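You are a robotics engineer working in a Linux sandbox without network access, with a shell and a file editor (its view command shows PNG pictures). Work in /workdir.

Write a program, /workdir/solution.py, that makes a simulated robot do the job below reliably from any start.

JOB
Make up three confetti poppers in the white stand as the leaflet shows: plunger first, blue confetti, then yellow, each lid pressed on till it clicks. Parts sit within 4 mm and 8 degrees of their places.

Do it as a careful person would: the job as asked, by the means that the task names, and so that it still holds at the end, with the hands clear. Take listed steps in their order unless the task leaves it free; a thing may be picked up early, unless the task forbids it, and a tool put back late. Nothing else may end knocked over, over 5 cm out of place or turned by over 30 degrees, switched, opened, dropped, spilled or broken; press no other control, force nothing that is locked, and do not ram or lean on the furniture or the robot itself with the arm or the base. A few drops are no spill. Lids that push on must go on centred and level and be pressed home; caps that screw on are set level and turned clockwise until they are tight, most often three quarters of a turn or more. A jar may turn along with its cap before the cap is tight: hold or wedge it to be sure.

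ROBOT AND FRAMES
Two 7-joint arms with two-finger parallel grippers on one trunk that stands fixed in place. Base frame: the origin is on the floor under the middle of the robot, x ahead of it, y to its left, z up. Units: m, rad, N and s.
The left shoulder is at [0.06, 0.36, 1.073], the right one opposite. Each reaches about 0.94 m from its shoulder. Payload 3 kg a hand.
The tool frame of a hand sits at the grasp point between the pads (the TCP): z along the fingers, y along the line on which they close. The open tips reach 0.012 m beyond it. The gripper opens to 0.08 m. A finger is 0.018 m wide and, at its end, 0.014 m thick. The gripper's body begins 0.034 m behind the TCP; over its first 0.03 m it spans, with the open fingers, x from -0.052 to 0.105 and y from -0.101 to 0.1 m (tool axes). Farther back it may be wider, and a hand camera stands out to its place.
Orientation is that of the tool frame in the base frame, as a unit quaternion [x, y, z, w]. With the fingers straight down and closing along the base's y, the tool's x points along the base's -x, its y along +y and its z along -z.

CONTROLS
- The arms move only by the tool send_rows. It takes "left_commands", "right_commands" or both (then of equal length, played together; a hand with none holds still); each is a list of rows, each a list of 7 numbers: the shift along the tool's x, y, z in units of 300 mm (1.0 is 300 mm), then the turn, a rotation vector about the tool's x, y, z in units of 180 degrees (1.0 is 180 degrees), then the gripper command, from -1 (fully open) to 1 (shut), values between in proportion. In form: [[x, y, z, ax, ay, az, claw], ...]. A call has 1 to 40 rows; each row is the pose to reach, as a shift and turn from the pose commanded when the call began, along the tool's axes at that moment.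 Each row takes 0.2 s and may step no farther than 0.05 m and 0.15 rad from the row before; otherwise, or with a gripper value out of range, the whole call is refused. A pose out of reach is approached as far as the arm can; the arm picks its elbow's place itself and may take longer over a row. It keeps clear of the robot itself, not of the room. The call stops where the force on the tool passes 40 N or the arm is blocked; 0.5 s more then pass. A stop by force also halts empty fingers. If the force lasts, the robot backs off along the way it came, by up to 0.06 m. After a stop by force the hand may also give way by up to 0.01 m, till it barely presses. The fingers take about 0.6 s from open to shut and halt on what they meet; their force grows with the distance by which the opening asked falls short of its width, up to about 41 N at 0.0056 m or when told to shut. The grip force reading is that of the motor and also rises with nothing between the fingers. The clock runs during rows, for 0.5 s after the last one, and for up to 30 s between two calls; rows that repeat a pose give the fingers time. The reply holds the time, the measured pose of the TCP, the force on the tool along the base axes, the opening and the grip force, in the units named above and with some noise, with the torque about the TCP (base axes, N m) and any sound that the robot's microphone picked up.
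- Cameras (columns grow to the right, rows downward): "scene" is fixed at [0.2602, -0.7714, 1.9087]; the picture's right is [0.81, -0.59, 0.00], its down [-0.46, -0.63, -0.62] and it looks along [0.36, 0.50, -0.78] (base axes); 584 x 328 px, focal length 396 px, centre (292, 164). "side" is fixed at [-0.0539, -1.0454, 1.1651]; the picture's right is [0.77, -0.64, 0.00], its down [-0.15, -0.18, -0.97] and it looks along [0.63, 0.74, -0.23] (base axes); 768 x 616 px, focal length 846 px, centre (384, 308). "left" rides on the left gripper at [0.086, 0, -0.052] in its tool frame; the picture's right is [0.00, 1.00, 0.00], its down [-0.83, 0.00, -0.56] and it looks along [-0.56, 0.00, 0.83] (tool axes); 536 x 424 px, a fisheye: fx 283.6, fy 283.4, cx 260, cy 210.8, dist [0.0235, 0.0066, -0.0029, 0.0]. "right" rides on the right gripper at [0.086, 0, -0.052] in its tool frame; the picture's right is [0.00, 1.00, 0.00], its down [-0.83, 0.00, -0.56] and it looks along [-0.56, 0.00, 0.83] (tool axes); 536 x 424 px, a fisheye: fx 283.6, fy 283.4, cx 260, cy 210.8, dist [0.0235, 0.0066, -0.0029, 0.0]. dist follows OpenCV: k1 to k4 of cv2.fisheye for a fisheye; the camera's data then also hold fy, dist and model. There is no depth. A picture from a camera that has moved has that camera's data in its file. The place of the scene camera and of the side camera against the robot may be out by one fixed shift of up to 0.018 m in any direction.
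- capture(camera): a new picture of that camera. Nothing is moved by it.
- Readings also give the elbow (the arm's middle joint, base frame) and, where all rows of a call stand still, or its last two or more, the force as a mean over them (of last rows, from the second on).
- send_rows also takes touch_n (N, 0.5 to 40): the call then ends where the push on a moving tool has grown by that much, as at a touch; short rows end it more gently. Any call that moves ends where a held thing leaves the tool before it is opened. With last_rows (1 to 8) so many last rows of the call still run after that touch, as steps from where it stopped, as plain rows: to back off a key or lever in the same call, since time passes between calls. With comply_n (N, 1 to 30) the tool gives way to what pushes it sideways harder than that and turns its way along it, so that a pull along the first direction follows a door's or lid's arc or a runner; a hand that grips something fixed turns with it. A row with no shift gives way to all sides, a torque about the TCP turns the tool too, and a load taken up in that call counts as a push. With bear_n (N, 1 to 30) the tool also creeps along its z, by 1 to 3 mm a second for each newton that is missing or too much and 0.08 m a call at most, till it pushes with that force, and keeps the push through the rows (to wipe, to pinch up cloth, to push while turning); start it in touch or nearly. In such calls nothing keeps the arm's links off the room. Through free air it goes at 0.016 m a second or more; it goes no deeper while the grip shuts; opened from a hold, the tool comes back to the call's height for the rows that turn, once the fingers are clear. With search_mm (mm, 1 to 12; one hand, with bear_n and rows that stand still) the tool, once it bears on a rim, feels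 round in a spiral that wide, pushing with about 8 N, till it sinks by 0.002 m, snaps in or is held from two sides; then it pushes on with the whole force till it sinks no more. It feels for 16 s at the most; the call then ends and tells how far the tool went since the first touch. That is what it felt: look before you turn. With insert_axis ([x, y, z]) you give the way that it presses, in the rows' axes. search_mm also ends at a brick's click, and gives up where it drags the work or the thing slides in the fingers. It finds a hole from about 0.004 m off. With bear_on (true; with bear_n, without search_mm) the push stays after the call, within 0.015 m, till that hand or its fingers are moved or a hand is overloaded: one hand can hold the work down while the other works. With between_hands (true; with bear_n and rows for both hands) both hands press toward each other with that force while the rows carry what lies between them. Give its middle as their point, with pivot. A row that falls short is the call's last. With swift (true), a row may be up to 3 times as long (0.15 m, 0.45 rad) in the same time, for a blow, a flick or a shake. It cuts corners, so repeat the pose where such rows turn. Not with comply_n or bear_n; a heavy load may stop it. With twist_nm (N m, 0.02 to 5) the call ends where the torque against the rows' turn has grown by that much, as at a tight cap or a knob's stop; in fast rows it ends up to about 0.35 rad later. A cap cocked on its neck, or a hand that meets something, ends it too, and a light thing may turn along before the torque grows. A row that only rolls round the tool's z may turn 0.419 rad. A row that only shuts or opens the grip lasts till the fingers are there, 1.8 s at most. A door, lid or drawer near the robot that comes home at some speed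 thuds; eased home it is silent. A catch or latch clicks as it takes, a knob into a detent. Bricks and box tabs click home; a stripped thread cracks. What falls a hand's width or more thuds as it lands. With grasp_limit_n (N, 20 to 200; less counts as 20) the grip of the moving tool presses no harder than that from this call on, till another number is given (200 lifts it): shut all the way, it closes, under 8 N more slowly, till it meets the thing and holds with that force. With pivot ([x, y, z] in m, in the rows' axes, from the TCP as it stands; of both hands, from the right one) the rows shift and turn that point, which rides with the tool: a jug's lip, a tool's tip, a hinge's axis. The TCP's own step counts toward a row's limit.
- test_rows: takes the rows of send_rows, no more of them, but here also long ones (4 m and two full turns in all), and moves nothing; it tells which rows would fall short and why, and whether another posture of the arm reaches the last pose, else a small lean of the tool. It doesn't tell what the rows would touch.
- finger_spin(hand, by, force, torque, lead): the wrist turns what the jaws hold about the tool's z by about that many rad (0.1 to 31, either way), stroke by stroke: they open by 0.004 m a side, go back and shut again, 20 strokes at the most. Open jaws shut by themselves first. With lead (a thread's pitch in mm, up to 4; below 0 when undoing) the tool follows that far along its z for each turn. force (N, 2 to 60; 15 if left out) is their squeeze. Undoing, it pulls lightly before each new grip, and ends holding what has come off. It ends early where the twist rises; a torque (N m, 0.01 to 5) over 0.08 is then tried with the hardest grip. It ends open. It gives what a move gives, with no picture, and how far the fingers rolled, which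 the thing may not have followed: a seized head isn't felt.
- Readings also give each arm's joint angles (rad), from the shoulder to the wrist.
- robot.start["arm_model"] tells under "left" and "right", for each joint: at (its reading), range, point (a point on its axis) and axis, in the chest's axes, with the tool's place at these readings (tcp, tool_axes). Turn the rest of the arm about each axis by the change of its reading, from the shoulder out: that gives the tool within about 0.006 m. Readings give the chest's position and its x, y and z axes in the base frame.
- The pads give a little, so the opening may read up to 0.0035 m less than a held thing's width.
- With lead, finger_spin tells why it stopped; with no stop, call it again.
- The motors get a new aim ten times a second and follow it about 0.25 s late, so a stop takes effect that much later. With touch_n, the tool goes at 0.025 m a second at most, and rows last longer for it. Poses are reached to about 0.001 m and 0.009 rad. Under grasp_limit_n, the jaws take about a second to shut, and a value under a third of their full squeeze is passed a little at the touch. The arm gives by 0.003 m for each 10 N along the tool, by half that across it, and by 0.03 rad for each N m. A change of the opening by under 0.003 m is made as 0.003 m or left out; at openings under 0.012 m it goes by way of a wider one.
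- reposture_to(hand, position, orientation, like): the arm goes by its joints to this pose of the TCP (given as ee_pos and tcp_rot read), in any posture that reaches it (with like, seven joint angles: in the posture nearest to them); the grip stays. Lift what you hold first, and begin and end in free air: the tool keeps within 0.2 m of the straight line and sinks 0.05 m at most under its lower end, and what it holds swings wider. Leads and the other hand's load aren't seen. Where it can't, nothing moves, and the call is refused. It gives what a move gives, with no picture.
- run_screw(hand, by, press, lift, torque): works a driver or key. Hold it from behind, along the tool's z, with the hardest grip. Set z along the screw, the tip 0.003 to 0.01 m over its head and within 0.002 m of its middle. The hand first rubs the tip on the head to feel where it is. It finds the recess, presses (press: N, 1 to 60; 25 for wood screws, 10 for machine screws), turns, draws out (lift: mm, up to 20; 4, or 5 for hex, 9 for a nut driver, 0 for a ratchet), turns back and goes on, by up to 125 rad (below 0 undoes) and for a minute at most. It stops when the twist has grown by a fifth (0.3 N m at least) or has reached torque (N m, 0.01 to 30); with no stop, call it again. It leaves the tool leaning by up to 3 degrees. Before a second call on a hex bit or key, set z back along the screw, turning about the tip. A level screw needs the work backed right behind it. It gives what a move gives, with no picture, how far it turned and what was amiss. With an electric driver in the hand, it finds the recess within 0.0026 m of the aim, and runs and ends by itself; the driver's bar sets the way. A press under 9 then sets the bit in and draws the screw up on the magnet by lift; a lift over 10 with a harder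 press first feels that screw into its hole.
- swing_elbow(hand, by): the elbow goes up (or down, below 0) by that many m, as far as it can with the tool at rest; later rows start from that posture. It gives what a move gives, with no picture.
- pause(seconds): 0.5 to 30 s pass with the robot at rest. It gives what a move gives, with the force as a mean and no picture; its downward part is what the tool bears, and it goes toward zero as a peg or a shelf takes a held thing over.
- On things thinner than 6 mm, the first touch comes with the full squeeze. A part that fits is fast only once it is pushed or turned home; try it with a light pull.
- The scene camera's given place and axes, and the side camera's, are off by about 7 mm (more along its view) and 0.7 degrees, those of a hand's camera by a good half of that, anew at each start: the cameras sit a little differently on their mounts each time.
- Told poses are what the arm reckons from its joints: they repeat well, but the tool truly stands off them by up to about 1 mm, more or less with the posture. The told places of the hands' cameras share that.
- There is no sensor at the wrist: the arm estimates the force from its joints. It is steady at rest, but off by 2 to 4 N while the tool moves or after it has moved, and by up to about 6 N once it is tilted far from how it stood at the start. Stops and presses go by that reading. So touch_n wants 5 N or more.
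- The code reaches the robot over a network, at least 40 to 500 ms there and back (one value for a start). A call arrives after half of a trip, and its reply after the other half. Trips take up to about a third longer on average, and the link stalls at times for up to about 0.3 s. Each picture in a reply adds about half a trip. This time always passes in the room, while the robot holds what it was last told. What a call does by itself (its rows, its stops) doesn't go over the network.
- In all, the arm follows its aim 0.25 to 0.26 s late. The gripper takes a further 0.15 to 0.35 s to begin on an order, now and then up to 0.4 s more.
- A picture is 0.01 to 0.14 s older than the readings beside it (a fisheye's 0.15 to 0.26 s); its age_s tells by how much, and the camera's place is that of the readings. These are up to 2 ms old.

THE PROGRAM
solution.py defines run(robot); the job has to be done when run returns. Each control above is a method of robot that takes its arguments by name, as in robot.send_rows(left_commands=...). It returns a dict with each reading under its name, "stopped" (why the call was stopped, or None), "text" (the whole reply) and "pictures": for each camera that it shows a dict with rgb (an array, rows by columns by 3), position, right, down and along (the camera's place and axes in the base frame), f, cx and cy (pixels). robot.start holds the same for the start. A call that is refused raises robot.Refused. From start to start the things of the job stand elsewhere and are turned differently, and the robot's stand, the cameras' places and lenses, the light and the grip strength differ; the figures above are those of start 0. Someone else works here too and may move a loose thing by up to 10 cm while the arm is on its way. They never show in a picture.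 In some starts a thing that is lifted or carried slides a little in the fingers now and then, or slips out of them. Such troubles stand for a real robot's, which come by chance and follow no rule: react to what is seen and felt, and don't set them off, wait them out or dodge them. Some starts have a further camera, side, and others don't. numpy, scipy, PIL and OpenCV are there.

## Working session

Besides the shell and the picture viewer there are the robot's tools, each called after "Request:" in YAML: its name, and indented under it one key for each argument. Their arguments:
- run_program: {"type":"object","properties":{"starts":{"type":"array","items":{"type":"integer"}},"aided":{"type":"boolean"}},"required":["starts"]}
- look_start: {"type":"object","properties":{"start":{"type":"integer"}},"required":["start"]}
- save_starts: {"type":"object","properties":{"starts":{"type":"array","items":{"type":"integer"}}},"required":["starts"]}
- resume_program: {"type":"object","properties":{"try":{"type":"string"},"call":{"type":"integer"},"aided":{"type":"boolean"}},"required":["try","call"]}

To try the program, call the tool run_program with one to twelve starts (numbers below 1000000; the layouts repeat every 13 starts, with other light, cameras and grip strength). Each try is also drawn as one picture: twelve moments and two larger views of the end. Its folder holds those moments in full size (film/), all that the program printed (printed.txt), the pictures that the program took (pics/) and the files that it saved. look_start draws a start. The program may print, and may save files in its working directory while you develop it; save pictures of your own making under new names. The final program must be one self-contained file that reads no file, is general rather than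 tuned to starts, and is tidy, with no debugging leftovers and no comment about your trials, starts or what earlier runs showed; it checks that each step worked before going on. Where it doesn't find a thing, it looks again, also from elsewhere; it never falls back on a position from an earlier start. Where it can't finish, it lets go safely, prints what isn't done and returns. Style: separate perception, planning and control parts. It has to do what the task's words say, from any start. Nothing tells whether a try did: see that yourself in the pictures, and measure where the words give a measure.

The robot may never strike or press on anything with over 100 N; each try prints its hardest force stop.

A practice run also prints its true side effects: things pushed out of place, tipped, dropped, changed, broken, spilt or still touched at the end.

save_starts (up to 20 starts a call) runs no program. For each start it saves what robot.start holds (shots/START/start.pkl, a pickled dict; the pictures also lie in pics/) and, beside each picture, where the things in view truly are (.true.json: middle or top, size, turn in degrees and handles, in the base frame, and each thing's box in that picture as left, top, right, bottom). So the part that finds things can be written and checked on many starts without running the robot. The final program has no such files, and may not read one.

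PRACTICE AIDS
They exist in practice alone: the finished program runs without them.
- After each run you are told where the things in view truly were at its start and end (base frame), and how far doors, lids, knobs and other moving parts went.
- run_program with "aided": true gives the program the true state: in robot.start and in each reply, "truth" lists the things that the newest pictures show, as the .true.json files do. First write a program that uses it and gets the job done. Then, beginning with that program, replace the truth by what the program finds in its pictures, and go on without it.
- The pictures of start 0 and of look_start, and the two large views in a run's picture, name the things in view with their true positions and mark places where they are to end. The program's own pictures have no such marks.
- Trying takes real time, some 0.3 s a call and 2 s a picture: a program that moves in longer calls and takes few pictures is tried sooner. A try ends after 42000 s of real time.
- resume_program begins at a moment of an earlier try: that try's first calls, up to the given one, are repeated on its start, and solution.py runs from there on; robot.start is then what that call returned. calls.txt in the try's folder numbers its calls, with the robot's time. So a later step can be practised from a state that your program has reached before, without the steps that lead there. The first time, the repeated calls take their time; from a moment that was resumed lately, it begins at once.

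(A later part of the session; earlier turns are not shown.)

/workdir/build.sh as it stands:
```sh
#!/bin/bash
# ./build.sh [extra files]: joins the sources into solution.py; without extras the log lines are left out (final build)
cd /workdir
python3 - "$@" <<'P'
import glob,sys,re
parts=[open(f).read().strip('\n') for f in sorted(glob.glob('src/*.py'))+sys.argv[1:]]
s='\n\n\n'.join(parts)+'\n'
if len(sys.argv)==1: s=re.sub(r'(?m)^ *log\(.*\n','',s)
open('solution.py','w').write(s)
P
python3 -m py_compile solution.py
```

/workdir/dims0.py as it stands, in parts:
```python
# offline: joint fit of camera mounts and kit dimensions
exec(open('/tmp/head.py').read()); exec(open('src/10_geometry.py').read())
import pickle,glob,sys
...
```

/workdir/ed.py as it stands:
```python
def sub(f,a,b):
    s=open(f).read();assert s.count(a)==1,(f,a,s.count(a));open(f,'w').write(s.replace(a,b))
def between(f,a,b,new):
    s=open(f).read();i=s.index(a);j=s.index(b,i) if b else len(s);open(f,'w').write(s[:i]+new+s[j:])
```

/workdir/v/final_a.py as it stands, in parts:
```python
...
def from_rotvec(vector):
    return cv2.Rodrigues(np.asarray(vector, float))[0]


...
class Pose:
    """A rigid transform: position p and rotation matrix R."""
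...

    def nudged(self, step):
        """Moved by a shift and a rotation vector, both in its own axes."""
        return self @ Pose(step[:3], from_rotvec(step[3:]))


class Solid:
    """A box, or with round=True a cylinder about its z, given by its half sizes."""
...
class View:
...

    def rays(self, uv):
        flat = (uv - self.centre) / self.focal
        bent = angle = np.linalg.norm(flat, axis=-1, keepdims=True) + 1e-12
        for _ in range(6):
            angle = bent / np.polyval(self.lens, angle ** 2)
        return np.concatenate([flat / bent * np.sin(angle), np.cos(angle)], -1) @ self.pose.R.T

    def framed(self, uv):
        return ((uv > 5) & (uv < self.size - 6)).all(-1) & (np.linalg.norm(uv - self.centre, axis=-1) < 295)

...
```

```bash
cd /workdir && export OMP_NUM_THREADS=1 && python3 - <<'P'
from ed import *
sub('src/10_geometry.py','''

    def nudged(self, step):
        """Moved by a shift and a rotation vector, both in its own axes."""
        return self @ Pose(step[:3], from_rotvec(step[3:]))
''','\n')
between('src/30_vision.py','    def rays(self, uv):','    def framed(','')
P
./build.sh && sed -n 84,94p solution.py && sed -n 378,392p solution.py && cp solution.py v/final_a.py && python3 -c "import solution" && cat brief.sh && free -m
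```

```text
    def inverse(self):
        return Pose(-self.p @ self.R, self.R.T)

    def shifted(self, by):
        return Pose(self.p + by, self.R)


class Solid:
    """A box, or with round=True a cylinder about its z, given by its half sizes."""

    def __init__(self, pose, half, round=False):
        view.hand = finger_solids(self.opening) + HAND_BODY
        return view

    def project(self, points):
        c = self.pose.local(points)
        off_axis = np.hypot(c[..., 0], c[..., 1]) + 1e-12
        angle = np.minimum(np.arctan2(off_axis, c[..., 2]), 1.5)
        return c[..., :2] * (angle * np.polyval(self.lens, angle ** 2) / off_axis)[..., None] * self.focal + self.centre

    def framed(self, uv):
        return ((uv > 5) & (uv < self.size - 6)).all(-1) & (np.linalg.norm(uv - self.centre, axis=-1) < 295)

    def sees(self, points, blockers=()):
        """Which points are in the picture and hidden by neither the hand nor the blockers."""
        seen = self.framed(self.project(points))
#!/bin/bash
# ./brief.sh RUNPREFIX : unusual events of each try
for d in /workdir/runs/$1*/; do echo "## $(basename $d): $(grep -c '==' $d/log.txt) transfers, $(grep -c 'peck' $d/log.txt) pecks, $(grep -c REFUSED $d/log.txt) refused, $(grep -c 'HEARD snap' $d/log.txt) snaps"; grep -E "==|TROUBLE|FAILED|HEARD [^s]|SLID|END|Error|Traceback| found|peck \([^0]|peck \(0, [^0]" $d/log.txt | grep -v "^ 2[01]/.* found" | sed 's/ confetti//; s/ True$//; s/load SLID/SLID/' | awk '{$1=$1};1' | awk '/==/{h=$1" "$3" "$4" "$5" "$7;next} /peck/{n++;next} /TROUBLE/{next} {if(h!=""){printf "%s:\n",h;h=""}; if(n){printf "   (%d more pecks)\n",n;n=0}; print "   "substr($0,1,110)}'; done
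               total        used        free      shared  buff/cache   available
Mem:            3984         408        3294          13         522        3576
Swap:              0           0           0
```

Request:
run_program:
  starts: [53,54,56,58,59,60,61,62]
  aided: false

```text
start 53: the program ran to its end; ended at 1252 s after 795 calls; force stops 0; side effects: none; picture: runs/016_start53/film.png
truly, at the start (base frame, m): popper tube middle [0.759, 0.28, 0.79], turned -174.0 degrees; popper plunger middle [0.772, 0.471, 0.752], turned 121.0 degrees; blue confetti stack middle [0.85, -0.18, 0.762], turned -90.0 degrees; yellow confetti stack middle [0.85, -0.265, 0.762], turned -90.0 degrees; popper tube middle [0.626, 0.321, 0.79], turned -163.0 degrees; popper plunger middle [0.669, 0.425, 0.761], turned -79.0 degrees; blue confetti stack middle [0.777, -0.377, 0.762], turned -39.0 degrees; yellow confetti stack middle [0.765, -0.18, 0.762], turned -90.0 degrees; popper tube middle [0.638, 0.066, 0.79], turned -58.0 degrees; popper plunger middle [0.585, 0.217, 0.756], turned 145.0 degrees; blue confetti stack middle [0.765, -0.265, 0.762], turned -90.0 degrees; yellow confetti stack middle [0.85, -0.35, 0.762], turned -90.0 degrees; popper lid middle [0.675, -0.18, 0.755], turned -90.0 degrees; popper lid middle [0.675, -0.265, 0.755], turned -90.0 degrees; popper lid middle [0.593, -0.399, 0.752], turned 51.0 degrees; popper kit board middle [0.75, 0.02, 0.764], turned -90.0 degrees
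truly, at the end (base frame, m): popper tube middle [0.801, 0.106, 0.859], turned 127.0 degrees; popper plunger middle [0.801, 0.107, 0.805], turned 68.0 degrees; blue confetti stack middle [0.802, -0.065, 0.858], turned -129.0 degrees; yellow confetti stack middle [0.8, 0.021, 0.884], turned -10.0 degrees; popper tube middle [0.801, 0.02, 0.859], turned 134.0 degrees; popper plunger middle [0.8, -0.064, 0.805], turned 73.0 degrees; blue confetti stack middle [0.802, 0.105, 0.858], turned -38.0 degrees; yellow confetti stack middle [0.802, 0.105, 0.884], turned -70.0 degrees; popper tube middle [0.801, -0.064, 0.859], turned -67.0 degrees; popper plunger middle [0.801, 0.02, 0.805], turned 101.0 degrees; blue confetti stack middle [0.799, 0.02, 0.858], turned -70.0 degrees; yellow confetti stack middle [0.8, -0.063, 0.884], turned -60.0 degrees; popper lid middle [0.801, -0.064, 0.897], turned -50.0 degrees; popper lid middle [0.801, 0.02, 0.897], turned -134.0 degrees; popper lid middle [0.801, 0.106, 0.897], turned -166.0 degrees
tube for popper 1: it left the fingers; looking again
Popper 1 is made up and its lid has clicked.
Popper 2 is made up and its lid has clicked.
Popper 3 is made up and its lid has clicked.

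start 54: the program ran to its end; ended at 1604 s after 1087 calls; force stops 0; side effects: none; picture: runs/016_start54/film.png
truly, at the start (base frame, m): popper tube middle [0.788, 0.393, 0.79], turned 51.0 degrees; popper plunger middle [0.818, 0.531, 0.752], turned 155.0 degrees; blue confetti stack middle [0.812, -0.409, 0.762], turned 31.0 degrees; yellow confetti stack middle [0.85, -0.265, 0.762], turned -90.0 degrees; popper tube middle [0.628, 0.466, 0.781], turned 44.0 degrees; popper plunger middle [0.628, 0.319, 0.761], turned -158.0 degrees; blue confetti stack middle [0.726, -0.417, 0.76], turned -134.0 degrees; yellow confetti stack middle [0.765, -0.18, 0.762], turned -90.0 degrees; popper tube middle [0.624, 0.224, 0.79], turned 122.0 degrees; popper plunger middle [0.781, 0.239, 0.769], turned -76.0 degrees; blue confetti stack middle [0.765, -0.265, 0.762], turned -90.0 degrees; yellow confetti stack middle [0.886, -0.417, 0.76], turned -104.0 degrees; popper lid middle [0.675, -0.18, 0.755], turned -90.0 degrees; popper lid middle [0.675, -0.265, 0.755], turned -90.0 degrees; popper lid middle [0.642, -0.391, 0.755], turned 15.0 degrees; popper kit board middle [0.75, 0.02, 0.764], turned -90.0 degrees
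truly, at the end (base frame, m): popper tube middle [0.801, 0.106, 0.859], turned -29.0 degrees; popper plunger middle [0.801, 0.02, 0.804], turned 74.0 degrees; blue confetti stack middle [0.802, -0.066, 0.858], turned 54.0 degrees; yellow confetti stack middle [0.801, 0.02, 0.884], turned -60.0 degrees; popper tube middle [0.801, -0.064, 0.859], turned 43.0 degrees; popper plunger middle [0.801, -0.064, 0.805], turned 144.0 degrees; blue confetti stack middle [0.802, 0.106, 0.858], turned -50.0 degrees; yellow confetti stack middle [0.801, 0.108, 0.884], turned -69.0 degrees; popper tube middle [0.801, 0.02, 0.859], turned 63.0 degrees; popper plunger middle [0.8, 0.107, 0.805], turned 65.0 degrees; blue confetti stack middle [0.801, 0.019, 0.858], turned -5.0 degrees; yellow confetti stack middle [0.802, -0.065, 0.884], turned 6.0 degrees; popper lid middle [0.801, -0.064, 0.897], turned -48.0 degrees; popper lid middle [0.801, 0.02, 0.897], turned -138.0 degrees; popper lid middle [0.801, 0.106, 0.897], turned 120.0 degrees
plunger for popper 1: it doesn't go in; looking again
plunger for popper 1: it doesn't sit in its place; looking again
Popper 1 is made up and its lid has clicked.
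Popper 2 is made up and its lid has clicked.
Popper 3 is made up and its lid has clicked.

start 56: the program ran to its end; ended at 1112 s after 786 calls; force stops 0; side effects: none; picture: runs/016_start56/film.png
truly, at the start (base frame, m): popper tube middle [0.756, 0.287, 0.772], turned -82.0 degrees; popper plunger middle [0.698, 0.422, 0.761], turned -101.0 degrees; blue confetti stack middle [0.85, -0.18, 0.762], turned -90.0 degrees; yellow confetti stack middle [0.85, -0.265, 0.762], turned -90.0 degrees; popper tube middle [0.77, 0.419, 0.79], turned 97.0 degrees; popper plunger middle [0.622, 0.366, 0.761], turned 130.0 degrees; blue confetti stack middle [0.74, -0.376, 0.762], turned -7.0 degrees; yellow confetti stack middle [0.765, -0.18, 0.762], turned -90.0 degrees; popper tube middle [0.619, 0.076, 0.79], turned 34.0 degrees; popper plunger middle [0.606, 0.281, 0.756], turned -100.0 degrees; blue confetti stack middle [0.765, -0.265, 0.762], turned -90.0 degrees; yellow confetti stack middle [0.877, -0.385, 0.762], turned 9.0 degrees; popper lid middle [0.675, -0.18, 0.755], turned -90.0 degrees; popper lid middle [0.811, -0.377, 0.755], turned 5.0 degrees; popper lid middle [0.675, -0.35, 0.755], turned -90.0 degrees
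truly, at the end (base frame, m): popper tube middle [0.801, 0.106, 0.859], turned 106.0 degrees; popper plunger middle [0.8, 0.106, 0.805], turned 48.0 degrees; blue confetti stack middle [0.802, -0.064, 0.858], turned -129.0 degrees; yellow confetti stack middle [0.801, 0.023, 0.884], turned -51.0 degrees; popper tube middle [0.801, 0.021, 0.859], turned 76.0 degrees; popper plunger middle [0.801, 0.021, 0.805], turned 55.0 degrees; blue confetti stack middle [0.8, 0.02, 0.858], turned 43.0 degrees; yellow confetti stack middle [0.802, 0.106, 0.884], turned -69.0 degrees; popper tube middle [0.801, -0.065, 0.859], turned -7.0 degrees; popper plunger middle [0.801, -0.066, 0.805], turned 82.0 degrees; blue confetti stack middle [0.802, 0.107, 0.858], turned -90.0 degrees; yellow confetti stack middle [0.801, -0.064, 0.884], turned 41.0 degrees; popper lid middle [0.801, 0.021, 0.897], turned -46.0 degrees; popper lid middle [0.801, -0.065, 0.897], turned 36.0 degrees; popper lid middle [0.801, 0.106, 0.897], turned -11.0 degrees
Popper 1 is made up and its lid has clicked.
Popper 2 is made up and its lid has clicked.
Popper 3 is made up and its lid has clicked.

start 58: the program ran to its end; ended at 1253 s after 832 calls; force stops 0; side effects: none; picture: runs/016_start58/film.png
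truly, at the start (base frame, m): popper tube middle [0.794, 0.46, 0.79], turned 46.0 degrees; popper plunger middle [0.673, 0.552, 0.752], turned 59.0 degrees; blue confetti stack middle [0.605, -0.335, 0.762], turned 134.0 degrees; yellow confetti stack middle [0.908, -0.359, 0.762], turned 135.0 degrees; popper tube middle [0.626, 0.435, 0.79], turned 128.0 degrees; popper plunger middle [0.72, 0.335, 0.761], turned 16.0 degrees; blue confetti stack middle [0.737, -0.357, 0.762], turned -167.0 degrees; yellow confetti stack middle [0.765, -0.13, 0.762], turned -90.0 degrees; popper tube middle [0.702, 0.188, 0.79], turned 144.0 degrees; popper plunger middle [0.602, 0.277, 0.757], turned 127.0 degrees; blue confetti stack middle [0.765, -0.215, 0.762], turned -90.0 degrees; yellow confetti stack middle [0.821, -0.32, 0.762], turned 6.0 degrees; popper lid middle [0.675, -0.13, 0.755], turned -90.0 degrees; popper lid middle [0.675, -0.215, 0.755], turned -90.0 degrees; popper lid middle [0.675, -0.3, 0.755], turned -90.0 degrees; popper stand middle [0.8, 0.07, 0.79], turned -90.0 degrees
truly, at the end (base frame, m): popper tube middle [0.801, 0.155, 0.859], turned -34.0 degrees; popper plunger middle [0.801, -0.015, 0.805], turned 47.0 degrees; blue confetti stack middle [0.802, 0.155, 0.858], turned 143.0 degrees; yellow confetti stack middle [0.8, -0.015, 0.884], turned 172.0 degrees; popper tube middle [0.801, -0.015, 0.859], turned 117.0 degrees; popper plunger middle [0.8, 0.155, 0.805], turned 52.0 degrees; blue confetti stack middle [0.8, 0.072, 0.858], turned -125.0 degrees; yellow confetti stack middle [0.801, 0.072, 0.884], turned -69.0 degrees; popper tube middle [0.801, 0.07, 0.859], turned 54.0 degrees; popper plunger middle [0.801, 0.07, 0.804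], turned 110.0 degrees; blue confetti stack middle [0.8, -0.016, 0.858], turned -89.0 degrees; yellow confetti stack middle [0.801, 0.154, 0.884], turned 85.0 degrees; popper lid middle [0.801, 0.155, 0.897], turned 6.0 degrees; popper lid middle [0.801, -0.015, 0.897], turned -75.0 degrees; popper lid middle [0.801, 0.07, 0.897], turned -133.0 degrees
plunger for popper 2: it left the fingers; looking again
Popper 1 is made up and its lid has clicked.
Popper 2 is made up and its lid has clicked.
Popper 3 is made up and its lid has clicked.

start 59: the program ran to its end; ended at 3412 s after 2388 calls; force stops 0; side effects: none; picture: runs/016_start59/film.png
truly, at the start (base frame, m): popper tube middle [0.849, 0.508, 0.781], turned -77.0 degrees; popper plunger middle [0.809, 0.393, 0.768], turned -23.0 degrees; blue confetti stack middle [0.85, -0.13, 0.762], turned -90.0 degrees; yellow confetti stack middle [0.908, -0.357, 0.762], turned -171.0 degrees; popper tube middle [0.783, 0.469, 0.79], turned -2.0 degrees; popper plunger middle [0.663, 0.345, 0.779], turned 66.0 degrees; blue confetti stack middle [0.765, -0.3, 0.762], turned -90.0 degrees; yellow confetti stack middle [0.798, -0.357, 0.762], turned -27.0 degrees; popper tube middle [0.764, 0.254, 0.79], turned -175.0 degrees; popper plunger middle [0.663, 0.283, 0.779], turned 84.0 degrees; blue confetti stack middle [0.765, -0.215, 0.762], turned -90.0 degrees; yellow confetti stack middle [0.85, -0.3, 0.762], turned -90.0 degrees; popper lid middle [0.675, -0.13, 0.755], turned -90.0 degrees; popper lid middle [0.675, -0.215, 0.755], turned -90.0 degrees; popper lid middle [0.662, -0.332, 0.755], turned -26.0 degrees; popper kit board middle [0.75, 0.07, 0.764], turned -90.0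 degrees
truly, at the end (base frame, m): popper tube middle [0.799, 0.154, 0.859], turned -180.0 degrees; popper plunger middle [0.799, 0.155, 0.805], turned 45.0 degrees; blue confetti stack middle [0.801, -0.013, 0.858], turned -130.0 degrees; yellow confetti stack middle [0.908, -0.357, 0.762], turned -171.0 degrees; popper tube middle [0.8, -0.015, 0.859], turned -54.0 degrees; popper plunger middle [0.799, 0.07, 0.805], turned 87.0 degrees; blue confetti stack middle [0.8, 0.07, 0.858], turned -11.0 degrees; yellow confetti stack middle [0.799, 0.154, 0.884], turned -13.0 degrees; popper tube middle [0.799, 0.071, 0.859], turned -166.0 degrees; popper plunger middle [0.8, -0.015, 0.804], turned 93.0 degrees; blue confetti stack middle [0.799, 0.154, 0.858], turned -15.0 degrees; yellow confetti stack middle [0.85, -0.3, 0.762], turned -90.0 degrees; popper lid middle [0.675, -0.13, 0.755], turned -90.0 degrees; popper lid middle [0.675, -0.215, 0.755], turned -90.0 degrees; popper lid middle [0.662, -0.332, 0.755], turned -26.0 degrees
yellow confetti for popper 3: it doesn't sit in its place; looking again
yellow confetti for popper 3: the fingers didn't close on it; looking again
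yellow confetti for popper 3: the fingers didn't close on it; looking again
yellow confetti for popper 3: the fingers didn't close on it; looking again
yellow confetti for popper 3: the fingers didn't close on it; looking again
yellow confetti for popper 2: the fingers didn't close on it; looking again
yellow confetti for popper 2: the fingers didn't close on it; looking again
yellow confetti for popper 2: the fingers didn't close on it; looking again
yellow confetti for popper 2: the fingers didn't close on it; looking again
yellow confetti for popper 2: the fingers didn't close on it; looking again
yellow confetti for popper 1: the fingers didn't close on it; looking again
yellow confetti for popper 1: the fingers didn't close on it; looking again
yellow confetti for popper 1: the fingers didn't close on it; looking again
yellow confetti for popper 1: the fingers didn't close on it; looking again
yellow confetti for popper 1: the fingers didn't close on it; looking again
yellow confetti for popper 3: the fingers didn't close on it; looking again
yellow confetti for popper 3: the fingers didn't close on it; looking again
yellow confetti for popper 3: the fingers didn't close on it; looking again
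yellow confetti for popper 3: the fingers didn't close on it; looking again
yellow confetti for popper 3: the fingers didn't close on it; looking again
yellow confetti for popper 2: the fingers didn't close on it; looking again
yellow confetti for popper 2: the fingers didn't close on it; looking again
yellow confetti for popper 2: the fingers didn't close on it; looking again
yellow confetti for popper 2: the fingers didn't close on it; looking again
yellow confetti for popper 2: the fingers didn't close on it; looking again
yellow confetti for popper 1: the fingers didn't close on it; looking again
yellow confetti for popper 1: the fingers didn't close on it; looking again
yellow confetti for popper 1: the fingers didn't close on it; looking again
yellow confetti for popper 1: the fingers didn't close on it; looking again
yellow confetti for popper 1: the fingers didn't close on it; looking again
Not done: popper 1 lacks its yellow confetti, lid.
Not done: popper 2 lacks its yellow confetti, lid.
Not done: popper 3 lacks its yellow confetti, lid.

start 60: the program ran to its end; ended at 1304 s after 872 calls; force stops 0; side effects: none; picture: runs/016_start60/film.png
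truly, at the start (base frame, m): popper tube middle [0.76, 0.489, 0.79], turned -62.0 degrees; popper plunger middle [0.608, 0.602, 0.752], turned 166.0 degrees; blue confetti stack middle [0.85, -0.08, 0.762], turned -90.0 degrees; yellow confetti stack middle [0.85, -0.165, 0.762], turned -90.0 degrees; popper tube middle [0.866, 0.622, 0.763], turned 0.0 degrees; popper plunger middle [0.656, 0.444, 0.761], turned -175.0 degrees; blue confetti stack middle [0.765, -0.25, 0.762], turned -90.0 degrees; yellow confetti stack middle [0.765, -0.08, 0.762], turned -90.0 degrees; popper tube middle [0.625, 0.096, 0.79], turned 66.0 degrees; popper plunger middle [0.802, 0.342, 0.761], turned -16.0 degrees; blue confetti stack middle [0.765, -0.165, 0.762], turned -90.0 degrees; yellow confetti stack middle [0.837, -0.309, 0.762], turned 117.0 degrees; popper lid middle [0.675, -0.08, 0.755], turned -90.0 degrees; popper lid middle [0.675, -0.165, 0.755], turned -90.0 degrees; popper lid middle [0.696, -0.292, 0.755], turned -13.0 degrees; popper kit board middle [0.75, 0.12, 0.764], turned -90.0 degrees
truly, at the end (base frame, m): popper tube middle [0.801, 0.12, 0.859], turned -133.0 degrees; popper plunger middle [0.8, 0.035, 0.805], turned 122.0 degrees; blue confetti stack middle [0.802, 0.037, 0.858], turned -111.0 degrees; yellow confetti stack middle [0.801, 0.035, 0.884], turned -70.0 degrees; popper tube middle [0.801, 0.205, 0.859], turned -127.0 degrees; popper plunger middle [0.802, 0.12, 0.805], turned 112.0 degrees; blue confetti stack middle [0.801, 0.206, 0.858], turned -169.0 degrees; yellow confetti stack middle [0.799, 0.205, 0.884], turned -170.0 degrees; popper tube middle [0.801, 0.036, 0.859], turned 68.0 degrees; popper plunger middle [0.801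, 0.205, 0.805], turned 42.0 degrees; blue confetti stack middle [0.801, 0.119, 0.858], turned -101.0 degrees; yellow confetti stack middle [0.8, 0.12, 0.884], turned 146.0 degrees; popper lid middle [0.801, 0.205, 0.897], turned 8.0 degrees; popper lid middle [0.801, 0.12, 0.897], turned -15.0 degrees; popper lid middle [0.801, 0.036, 0.897], turned 56.0 degrees
Popper 1 is made up and its lid has clicked.
Popper 2 is made up and its lid has clicked.
Popper 3 is made up and its lid has clicked.

start 61: the program ran to its end; ended at 1528 s after 873 calls; force stops 0; side effects: none; picture: runs/016_start61/film.png
truly, at the start (base frame, m): popper tube middle [0.756, 0.398, 0.772], turned 92.0 degrees; popper plunger middle [0.768, 0.614, 0.752], turned -33.0 degrees; blue confetti stack middle [0.85, -0.08, 0.762], turned -90.0 degrees; yellow confetti stack middle [0.85, -0.165, 0.762], turned -90.0 degrees; popper tube middle [0.622, 0.548, 0.79], turned 152.0 degrees; popper plunger middle [0.728, 0.491, 0.761], turned 150.0 degrees; blue confetti stack middle [0.765, -0.25, 0.762], turned -90.0 degrees; yellow confetti stack middle [0.765, -0.08, 0.762], turned -90.0 degrees; popper tube middle [0.622, 0.258, 0.79], turned 16.0 degrees; popper plunger middle [0.624, 0.35, 0.761], turned 106.0 degrees; blue confetti stack middle [0.765, -0.165, 0.762], turned -90.0 degrees; yellow confetti stack middle [0.85, -0.25, 0.762], turned -90.0 degrees; popper lid middle [0.675, -0.08, 0.755], turned -90.0 degrees; popper lid middle [0.675, -0.165, 0.755], turned -90.0 degrees; popper lid middle [0.669, -0.293, 0.755], turned -120.0 degrees; popper stand middle [0.8, 0.12, 0.79], turned -90.0 degrees
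truly, at the end (base frame, m): popper tube middle [0.801, 0.205, 0.859], turned -106.0 degrees; popper plunger middle [0.801, 0.12, 0.805], turned -136.0 degrees; blue confetti stack middle [0.8, 0.034, 0.858], turned -110.0 degrees; yellow confetti stack middle [0.8, 0.036, 0.884], turned -70.0 degrees; popper tube middle [0.8, 0.035, 0.859], turned 141.0 degrees; popper plunger middle [0.8, 0.035, 0.804], turned 129.0 degrees; blue confetti stack middle [0.799, 0.12, 0.858], turned -33.0 degrees; yellow confetti stack middle [0.802, 0.206, 0.884], turned -172.0 degrees; popper tube middle [0.801, 0.12, 0.859], turned 146.0 degrees; popper plunger middle [0.801, 0.205, 0.805], turned 61.0 degrees; blue confetti stack middle [0.8, 0.204, 0.858], turned -111.0 degrees; yellow confetti stack middle [0.8, 0.12, 0.884], turned -81.0 degrees; popper lid middle [0.801, 0.205, 0.897], turned 6.0 degrees; popper lid middle [0.801, 0.12, 0.897], turned -13.0 degrees; popper lid middle [0.8, 0.035, 0.897], turned -90.0 degrees
tube for popper 2: it is no longer where it was seen; looking again
Popper 1 is made up and its lid has clicked.
Popper 2 is made up and its lid has clicked.
Popper 3 is made up and its lid has clicked.

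start 62: the program ran to its end; ended at 2014 s after 1218 calls; force stops 0; side effects: none; picture: runs/016_start62/film.png
truly, at the start (base frame, m): popper tube middle [0.756, 0.39, 0.772], turned 81.0 degrees; popper plunger middle [0.626, 0.377, 0.761], turned 170.0 degrees; blue confetti stack middle [0.85, -0.18, 0.762], turned -90.0 degrees; yellow confetti stack middle [0.85, -0.265, 0.762], turned -90.0 degrees; popper tube middle [0.765, 0.469, 0.781], turned -3.0 degrees; popper plunger middle [0.739, 0.278, 0.761], turned 169.0 degrees; blue confetti stack middle [0.598, -0.401, 0.762], turned 14.0 degrees; yellow confetti stack middle [0.765, -0.18, 0.762], turned -90.0 degrees; popper tube middle [0.631, -0.018, 0.79], turned -141.0 degrees; popper plunger middle [0.611, 0.24, 0.759], turned 126.0 degrees; blue confetti stack middle [0.765, -0.265, 0.762], turned -90.0 degrees; yellow confetti stack middle [0.84, -0.371, 0.762], turned 174.0 degrees; popper lid middle [0.675, -0.18, 0.755], turned -90.0 degrees; popper lid middle [0.675, -0.265, 0.755], turned -90.0 degrees; popper lid middle [0.694, -0.39, 0.755], turned 64.0 degrees; popper kit board middle [0.75, 0.02, 0.764], turned -90.0 degrees
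truly, at the end (base frame, m): popper tube middle [0.743, 0.387, 0.784], turned 141.0 degrees; popper plunger middle [0.801, -0.064, 0.805], turned 169.0 degrees; blue confetti stack middle [0.85, -0.18, 0.762], turned -90.0 degrees; yellow confetti stack middle [0.85, -0.265, 0.762], turned -90.0 degrees; popper tube middle [0.799, 0.02, 0.859], turned -13.0 degrees; popper plunger middle [0.739, 0.278, 0.761], turned 169.0 degrees; blue confetti stack middle [0.799, 0.019, 0.858], turned 6.0 degrees; yellow confetti stack middle [0.798, 0.019, 0.884], turned -70.0 degrees; popper tube middle [0.8, -0.064, 0.859], turned 179.0 degrees; popper plunger middle [0.799, 0.021, 0.805], turned 119.0 degrees; blue confetti stack middle [0.8, -0.064, 0.858], turned -11.0 degrees; yellow confetti stack middle [0.8, -0.065, 0.884], turned -171.0 degrees; popper lid middle [0.675, -0.18, 0.755], turned -90.0 degrees; popper lid middle [0.8, -0.064, 0.897], turned -51.0 degrees; popper lid middle [0.799, 0.02, 0.897], turned 141.0 degrees
tube for popper 3: it left the fingers; looking again
tube for popper 3: the fingers didn't close on it; looking again
tube for popper 3: it is no longer where it was seen; looking again
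tube for popper 3: it is no longer where it was seen; looking again
tube for popper 3: the fingers didn't close on it; looking again
tube for popper 3: none lies where it can be gripped; looking again
tube for popper 3: the fingers didn't close on it; looking again
tube for popper 3: it is no longer where it was seen; looking again
tube for popper 3: something is in the way of the left hand; looking again
tube for popper 3: the fingers didn't close on it; looking again
lid for popper 1: it is no longer where it was seen; looking again
Popper 1 is made up and its lid has clicked.
Popper 2 is made up and its lid has clicked.
Not done: popper 3 lacks its tube, plunger, blue confetti, yellow confetti, lid.
```

```bash
cd /workdir; ls runs/016_start59 | head; ls runs/016_start59/pics | wc -l; ls runs/016_start59/pics | head -5; sed -n 1,6p runs/016_start59/calls.txt | cut -c1-300; cat runs/016_start59/pics/$(ls runs/016_start59/pics | grep json | sed -n 10p); cat off.py; cat ex/dev.py ex/x1.py
```

```text
calls.txt
film
film.png
pics
printed.txt
solution.py
954
000_left.json
000_left.png
000_right.json
000_right.png
000_scene.json
1 1.8 s reposture_to
2 2.7 s send_rows
3 4.5 s reposture_to
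4 6.2 s reposture_to
5 7.4 s pause
6 7.6 s capture
{"position": [0.8223, 0.3185, 1.0214], "right": [-0.1727, -0.985, -0.0014], "down": [-0.9715, 0.1701, 0.1647], "along": [-0.162, 0.0299, -0.9863], "f": 283.6, "cx": 260.0, "cy": 210.8, "fy": 283.4, "dist": [0.0235, 0.0066, -0.0029, 0.0], "model": "fisheye", "age_s": 0.232}from solution import *
import solution
if not hasattr(solution,"log"): solution.log=lambda *a:None
import pickle,time,sys,json,glob
np.set_printoptions(precision=4,suppress=True,linewidth=200)
def mkview(p,m): return View(p,m,Pose(*p['tool']),p['opening'])
def survey(s):
    d=pickle.load(open(f'data/survey{s}.pkl','rb'));out={}
    for n in d:
        m=Mount();out[n]=[mkview(p,m) for p in d[n]]
    return out
def truth(s):
    th={}
    for f in glob.glob(f'shots/{s}/pics/*.true.json'):
        for t in json.load(open(f))['things']: th[(t['name'],tuple(t['centre']))]=t
    return list(th.values())
def overlay(v,bodies,blockers=(),k=1,crop=None):
    im=cv2.resize(v.rgb[:,:,::-1].astype(np.uint8),None,fx=k,fy=k,interpolation=cv2.INTER_CUBIC)
    for b in bodies:
        for u in v.project(visible_outline(b,v,blockers)[0]):
            u=(u+0.5)*k-0.5;cv2.circle(im,(int(u[0]*16),int(u[1]*16)),12,(0,0,255),-1,cv2.LINE_AA,4)
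    if crop is not None:
        c=v.project(crop[0])*k;im=cv2.getRectSubPix(im,(crop[1],crop[1]),(float(round(c[0])),float(round(c[1]))))
    return im
def sheet(ims,cols,f='v/a.png'):
    ims=list(ims)
    while len(ims)%cols: ims.append(np.zeros_like(ims[0]))
    cv2.imwrite(f,np.vstack([np.hstack(ims[k:k+cols]) for k in range(0,len(ims),cols)]))
def scene(s):
    V=survey(s);c=pickle.load(open('data/cal.pkl','rb'))[s]
    for n in V: V[n][0].mount.pose=Pose(*c[n])
    for n in V: V[n][0].mount.white=white_of(Body(STAND,Pose(*c['stand'])),V[n])
    return V,Body(BOARD,Pose(*c['board'])),Body(STAND,Pose(*c['stand']))
def centres(s,key): return [np.array(t['centre']) for t in truth(s) if key in t['name']]
SH={'plunger':PLUNGER,'tube':TUBE,'blue':BLUE,'yellow':YELLOW,'lid':LID}
class FakeArm:
    def __init__(self,name,start):
        self.name=name;self.model=ArmModel(name,start);self.joints=np.array(start[name+'_joint angles'])
def world(s):
    c=pickle.load(open('data/cal.pkl','rb'))[s];sc=Scene(Body(BOARD,Pose(*c['board'])),Body(STAND,Pose(*c['stand'])))
    sc.loose=[Body(SH[k],Pose(p,R)) for k,p,R in pickle.load(open(f'data/parts{s}.pkl','rb'))]
    for b in sc.loose:
        if b.shape in TINTS: b.pose.p[2]+=0.0015
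    st=pickle.load(open(f'shots/{s}/start.pkl','rb'))
    return sc,[FakeArm(n,st) for n in SIDES]
def desc(t):
    if t is None: return 'None'
    def az(T): return f'{np.degrees(np.arctan2(T.R[1,0],T.R[0,0])):.0f}/{np.degrees(np.arccos(-T.axis[2])):.0f}'
    return f'{t.arm.name[0]} p{np.degrees(np.arctan2(t.grip.hold.R[2,0],-t.grip.hold.R[2,2])):.0f} {az(t.pick.tool)}>{az(t.place.tool)} c{t.pick.cost:.1f}+{t.place.cost:.1f}'
BYNAME={s.name:s for s in ASSEMBLY}
def rec(run):
    R=pickle.load(open(glob.glob(f'runs/{run}*/rec.pkl')[0],'rb'));ms={}
    for n,(p,w) in R['mounts'].items():
        ms[n]=Mount();ms[n].pose=Pose(*p);ms[n].white=w
    class Views:
        mounts=ms;log=R['log'];raw=R['views']
        def __len__(s): return len(R['views'])
        def __getitem__(s,k):
            p=dict(R['views'][k]);p['rgb']=cv2.imdecode(p['jpg'],1);v=mkview(p,ms[p['arm']]);v.arm=p['arm']
            v.scene=Scene(Body(BOARD,Pose(*p['board'])),Body(STAND,Pose(*p['stand'])))
            v.scene.loose=[Body(BYNAME[n],Pose(*q)) for n,q in p['loose']];v.scene.poppers=[[BYNAME[n] for n in x] for x in p['poppers']]
            v.load=p['load'] and Body(BYNAME[p['load'][0]],Pose(*p['load'][1]));v.force=p['force']
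            return v
    return Views()
def label(im,t):
    im=np.ascontiguousarray(im);cv2.putText(im,str(t),(4,16),0,0.55,(0,255,255),1,cv2.LINE_AA);return im
def pic(v): return v.rgb[:,:,::-1].astype(np.uint8)
def zoom(v,body,centre,size=(150,250),k=3,gain=1.0,dots=True):
    c=v.project(centre);im=cv2.getRectSubPix(v.rgb[:,:,::-1].copy(),size,(float(round(c[0])),float(round(c[1]))))
    im=np.clip((im-im.mean())*gain+128,0,255) if gain!=1 else im
    im=cv2.resize(im,None,fx=k,fy=k,interpolation=cv2.INTER_CUBIC).clip(0,255).astype(np.uint8)
    o=np.round(c)-(np.array(size)-1)/2
    for b in (body if dots else []):
        for u in v.project(visible_outline(b,v,[])[0]):
            u=(u-o+0.5)*k-0.5;cv2.circle(im,(int(u[0]*16),int(u[1]*16)),14,(0,0,255),-1,cv2.LINE_AA,4)
    return im
def held(v,load=None): 
    l=load or v.load;return Body(l.shape,v.tool@l.pose)
def state(run,k):
    "scene and arms as they were at view k"
    R=rec(run);st=pickle.load(open('shots/0/start.pkl','rb'));arms=[FakeArm(n,st) for n in SIDES];sc=R[k].scene
    for a in arms:
        a.joints=best_posture(a.model,Pose([0.42,0.45*a.model.side,1.08],hand_axes(np.pi,0.0)),[],a.joints)[0]
        if a.name==R.raw[k]['arm']: a.joints=R.raw[k]['joints']
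    return R,sc,arms
import pickle,time,traceback
REC=dict(views=[],log=[]);JOB=[]
def fmt(x):
    if isinstance(x,np.ndarray): return '['+' '.join(f'{v:.1f}' for v in x.ravel())+']'
    if isinstance(x,(float,np.floating)): return f'{x:.4f}' if abs(x)<0.09 else f'{x:.2f}'
    return str(x)
def log(*a): REC['log'].append(f"{len(REC['views'])-1:3d}/{NCALL[0]} "+' '.join(fmt(x) for x in a))
def desc(t):
    if t is None: return 'None'
    def az(T): return f'{np.degrees(np.arctan2(T.R[1,0],T.R[0,0])):.0f}/{np.degrees(np.arccos(-T.axis[2])):.0f}'
    return f'{t.arm.name[0]} w{t.grip.width*1e3:.0f} p{np.degrees(np.arctan2(t.grip.hold.R[2,0],-t.grip.hold.R[2,2])):.0f} {az(t.pick.tool)}>{az(t.place.tool)} c{t.pick.cost:.1f}+{t.place.cost:.1f}'
def pr(p): return (p.p.copy(),p.R.copy())
_look=Arm.look
def look(self):
    v=_look(self);sc=JOB[0].scene
    REC['views'].append(dict(jpg=cv2.imencode('.png',v.rgb.astype(np.uint8))[1],position=v.told.p,right=v.told.R[:,0],down=v.told.R[:,1],along=v.told.R[:,2],f=v.focal[0],fy=v.focal[1],cx=v.centre[0],cy=v.centre[1],dist=v.lens[:4][::-1],tool=pr(v.tool),opening=v.opening,
      arm=self.name,load=self.load and (self.load.shape.name,pr(self.load.pose)),board=pr(sc.board.pose),stand=pr(sc.stand.pose),loose=[(b.shape.name,pr(b.pose)) for b in sc.loose],poppers=[[x.name for x in p] for p in sc.poppers],joints=self.joints,force=self.force,clock=self.clock,truth=TRUTH[0]))
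    return v
Arm.look=look
NCALL=[0];TRUTH=[None]
class Counted:
    def __init__(s,r): s.r=r;s.start=r.start;s.Refused=r.Refused
    def __getattr__(s,n):
        f=getattr(s.r,n)
        def g(**k):
            NCALL[0]+=1;r=f(**k)
            if n=='capture': TRUTH[0]=r.get('truth')
            return r
        return g
_read=Arm.read
def read(self,reply):
    self.clock=reply.get('clock')
    if reply.get('stopped'): log('   STOP',reply['stopped'].replace('the force on the tool changed by as much as was asked','touch').split('; the commanded')[0].split('hand): ')[-1])
    if reply.get('heard'): log('   HEARD',reply['heard'])
    return _read(self,reply)
Arm.read=read
def dump():
    if JOB: REC['mounts']={a.name:(pr(a.mount.pose),a.mount.white) for a in JOB[0].arms}
    pickle.dump(REC,open('rec.pkl','wb'));open('log.txt','w').write('\n'.join(REC['log'])+'\n')
def run(robot):
    try:
        job=Job(Counted(robot));JOB.append(job)
        try: job.work()
        finally: job.finish()
    except Exception: log(traceback.format_exc()[-900:])
    dump()
```

View /workdir/runs/016_start62/film.png

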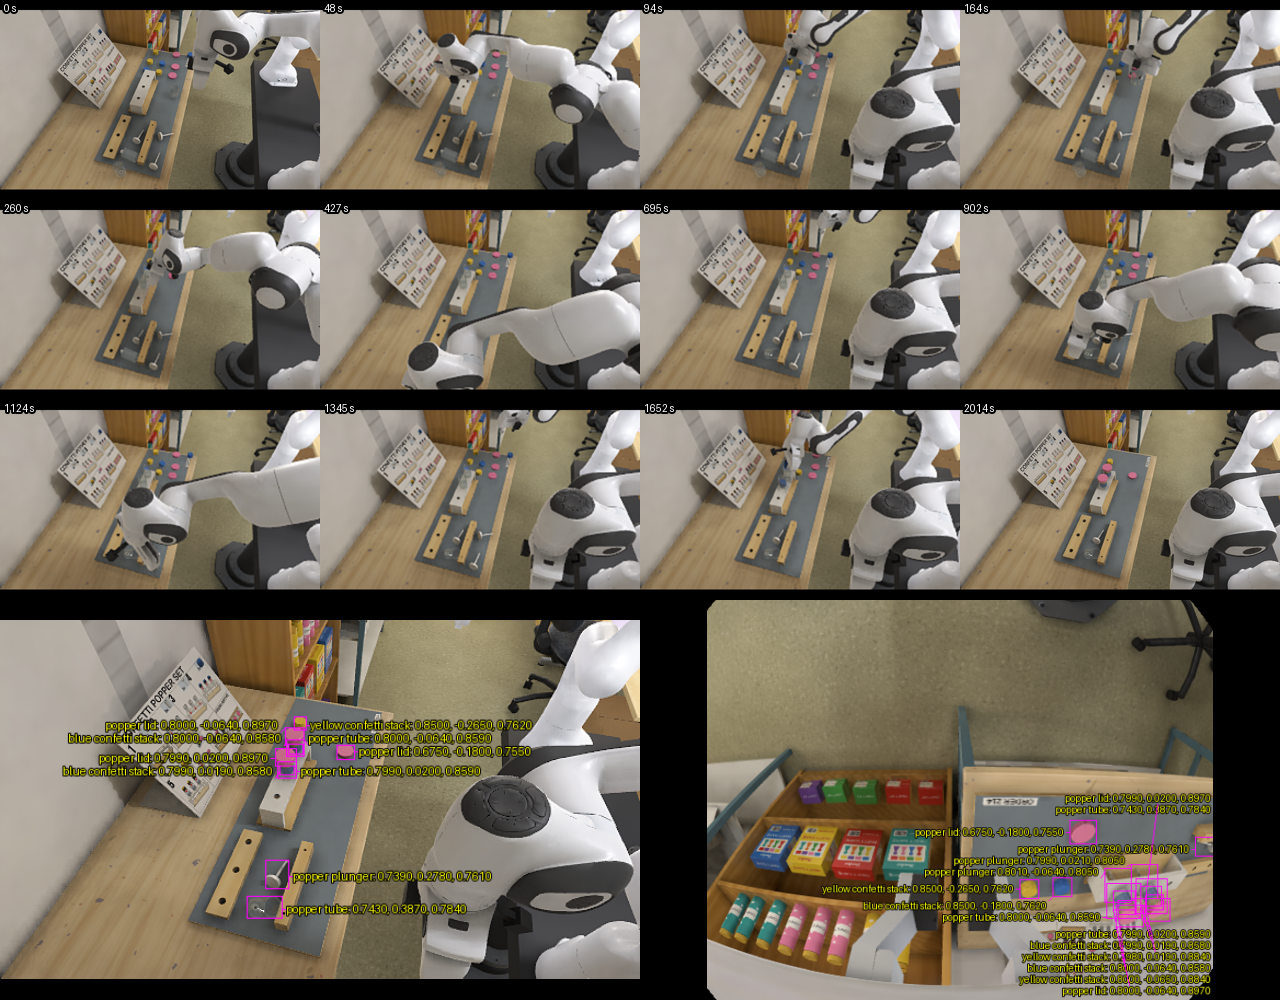

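```bash
cd /workdir && export OMP_NUM_THREADS=1 && ls runs/016_start62/pics | sed -n 1,30p | tr '\n' ' '; grep -n "CAMERA_IN_TOOL\|class Mount" -A3 src/30_vision.py | head -40; cat src/50_motion.py | sed -n 1,60p; awk '{print $4}' runs/016_start62/calls.txt | sort | uniq -c
```

```text
000_left.json 000_left.png 000_right.json 000_right.png 000_scene.json 000_scene.png 000_side.json 000_side.png 006_left.json 006_left.png 011_left.json 011_left.png 014_left.json 014_left.png 019_left.json 019_left.png 024_left.json 024_left.png 028_left.json 028_left.png 031_left.json 031_left.png 036_left.json 036_left.png 044_left.json 044_left.png 047_left.json 047_left.png 051_left.json 051_left.png 3:class Mount:
4-    """How a hand camera truly sits, as a correction to its told place, and the tint that it gives to white."""
5-
6-    def __init__(self):
# ---------------------------------------------------------------- planning: clearance, postures and routes

FULL_OPENING = 0.08
CAMERA_IN_TOOL, CAMERA_SIGHT = np.array([0.086, 0.0, -0.052]), np.array([-0.56, 0.0, 0.83])
FAR = 0.05


def hand_axes(azimuth, pitch):
    """Tool axes with the fingers down and the camera toward the azimuth, then raised by the pitch."""
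    c, s = np.cos(pitch), np.sin(pitch)
    return turn(azimuth, 2) @ np.array([[c, 0.0, s], [0.0, -1.0, 0.0], [s, 0.0, -c]])


def skin(solids, spacing):
    """Points on the surfaces of the solids."""
    points = []
    for solid in solids:
        ticks = [np.linspace(-h, h, int(np.ceil(2 * h / spacing)) + 1) for h in solid.half]
        grid = np.stack(np.meshgrid(*ticks), -1).reshape(-1, 3)
        grid = grid[(np.abs(grid) >= solid.half - 1e-9).any(1)]
        if solid.round:
            grid[:, :2] = unit(grid[:, :2]) * np.abs(grid[:, :2]).max(1, keepdims=True)
        points.append(solid.pose.apply(grid))
    return np.concatenate(points)


HAND_SKIN = skin([Solid(solid.pose, solid.half + 0.002) for solid in HAND_BODY + HAND_FITTINGS], 0.017)


def hand_skin(opening, load=None):
    """Points on the hand in the tool frame, and on its load (a body posed in that frame)."""
    pieces = [HAND_SKIN, skin(finger_solids(opening), 0.007)]
    return np.concatenate(pieces + ([skin(load.solids(), 0.008)] if load else []))


def clearance(solids, points, radii=0.0):
    """For each set of points (... x N x 3), as spheres, the gap to the nearest solid, FAR at most."""
    gaps = np.full(points.shape[:-1], FAR)
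    radii = np.broadcast_to(radii, gaps.shape)
    x, y, z = np.moveaxis(points, -1, 0).copy()
    for solid in solids:
        centre, extent = solid.pose.p, np.abs(solid.pose.R) @ solid.half + FAR + radii.max()
        near = (np.abs(x - centre[0]) < extent[0]) & (np.abs(y - centre[1]) < extent[1]) & (z < centre[2] + extent[2])
        if near.any():
            gaps[near] = np.minimum(gaps[near], solid.distance(points[near]) - radii[near])
    return gaps.min(-1)


def hand_clearance(solids, poses, points):
    """The clearance of points of the tool frame at each tool pose."""
    gaps = [clearance(solids, np.array([pose.apply(points) for pose in poses[k:k + 100]]))
            for k in range(0, len(poses), 100)]
    return np.concatenate(gaps) if gaps else np.zeros(0)


def rise_clear(solids, points, least=0.03):
    """How far the points have to go up to be clear of the solids."""
    heights = np.arange(least, 0.25, 0.005)
    return heights[np.argmax(clearance(solids, points + heights[:, None, None] * UP) > 0.008)]

    227 capture
    266 pause
    427 reposture_to
    298 send_rows
```

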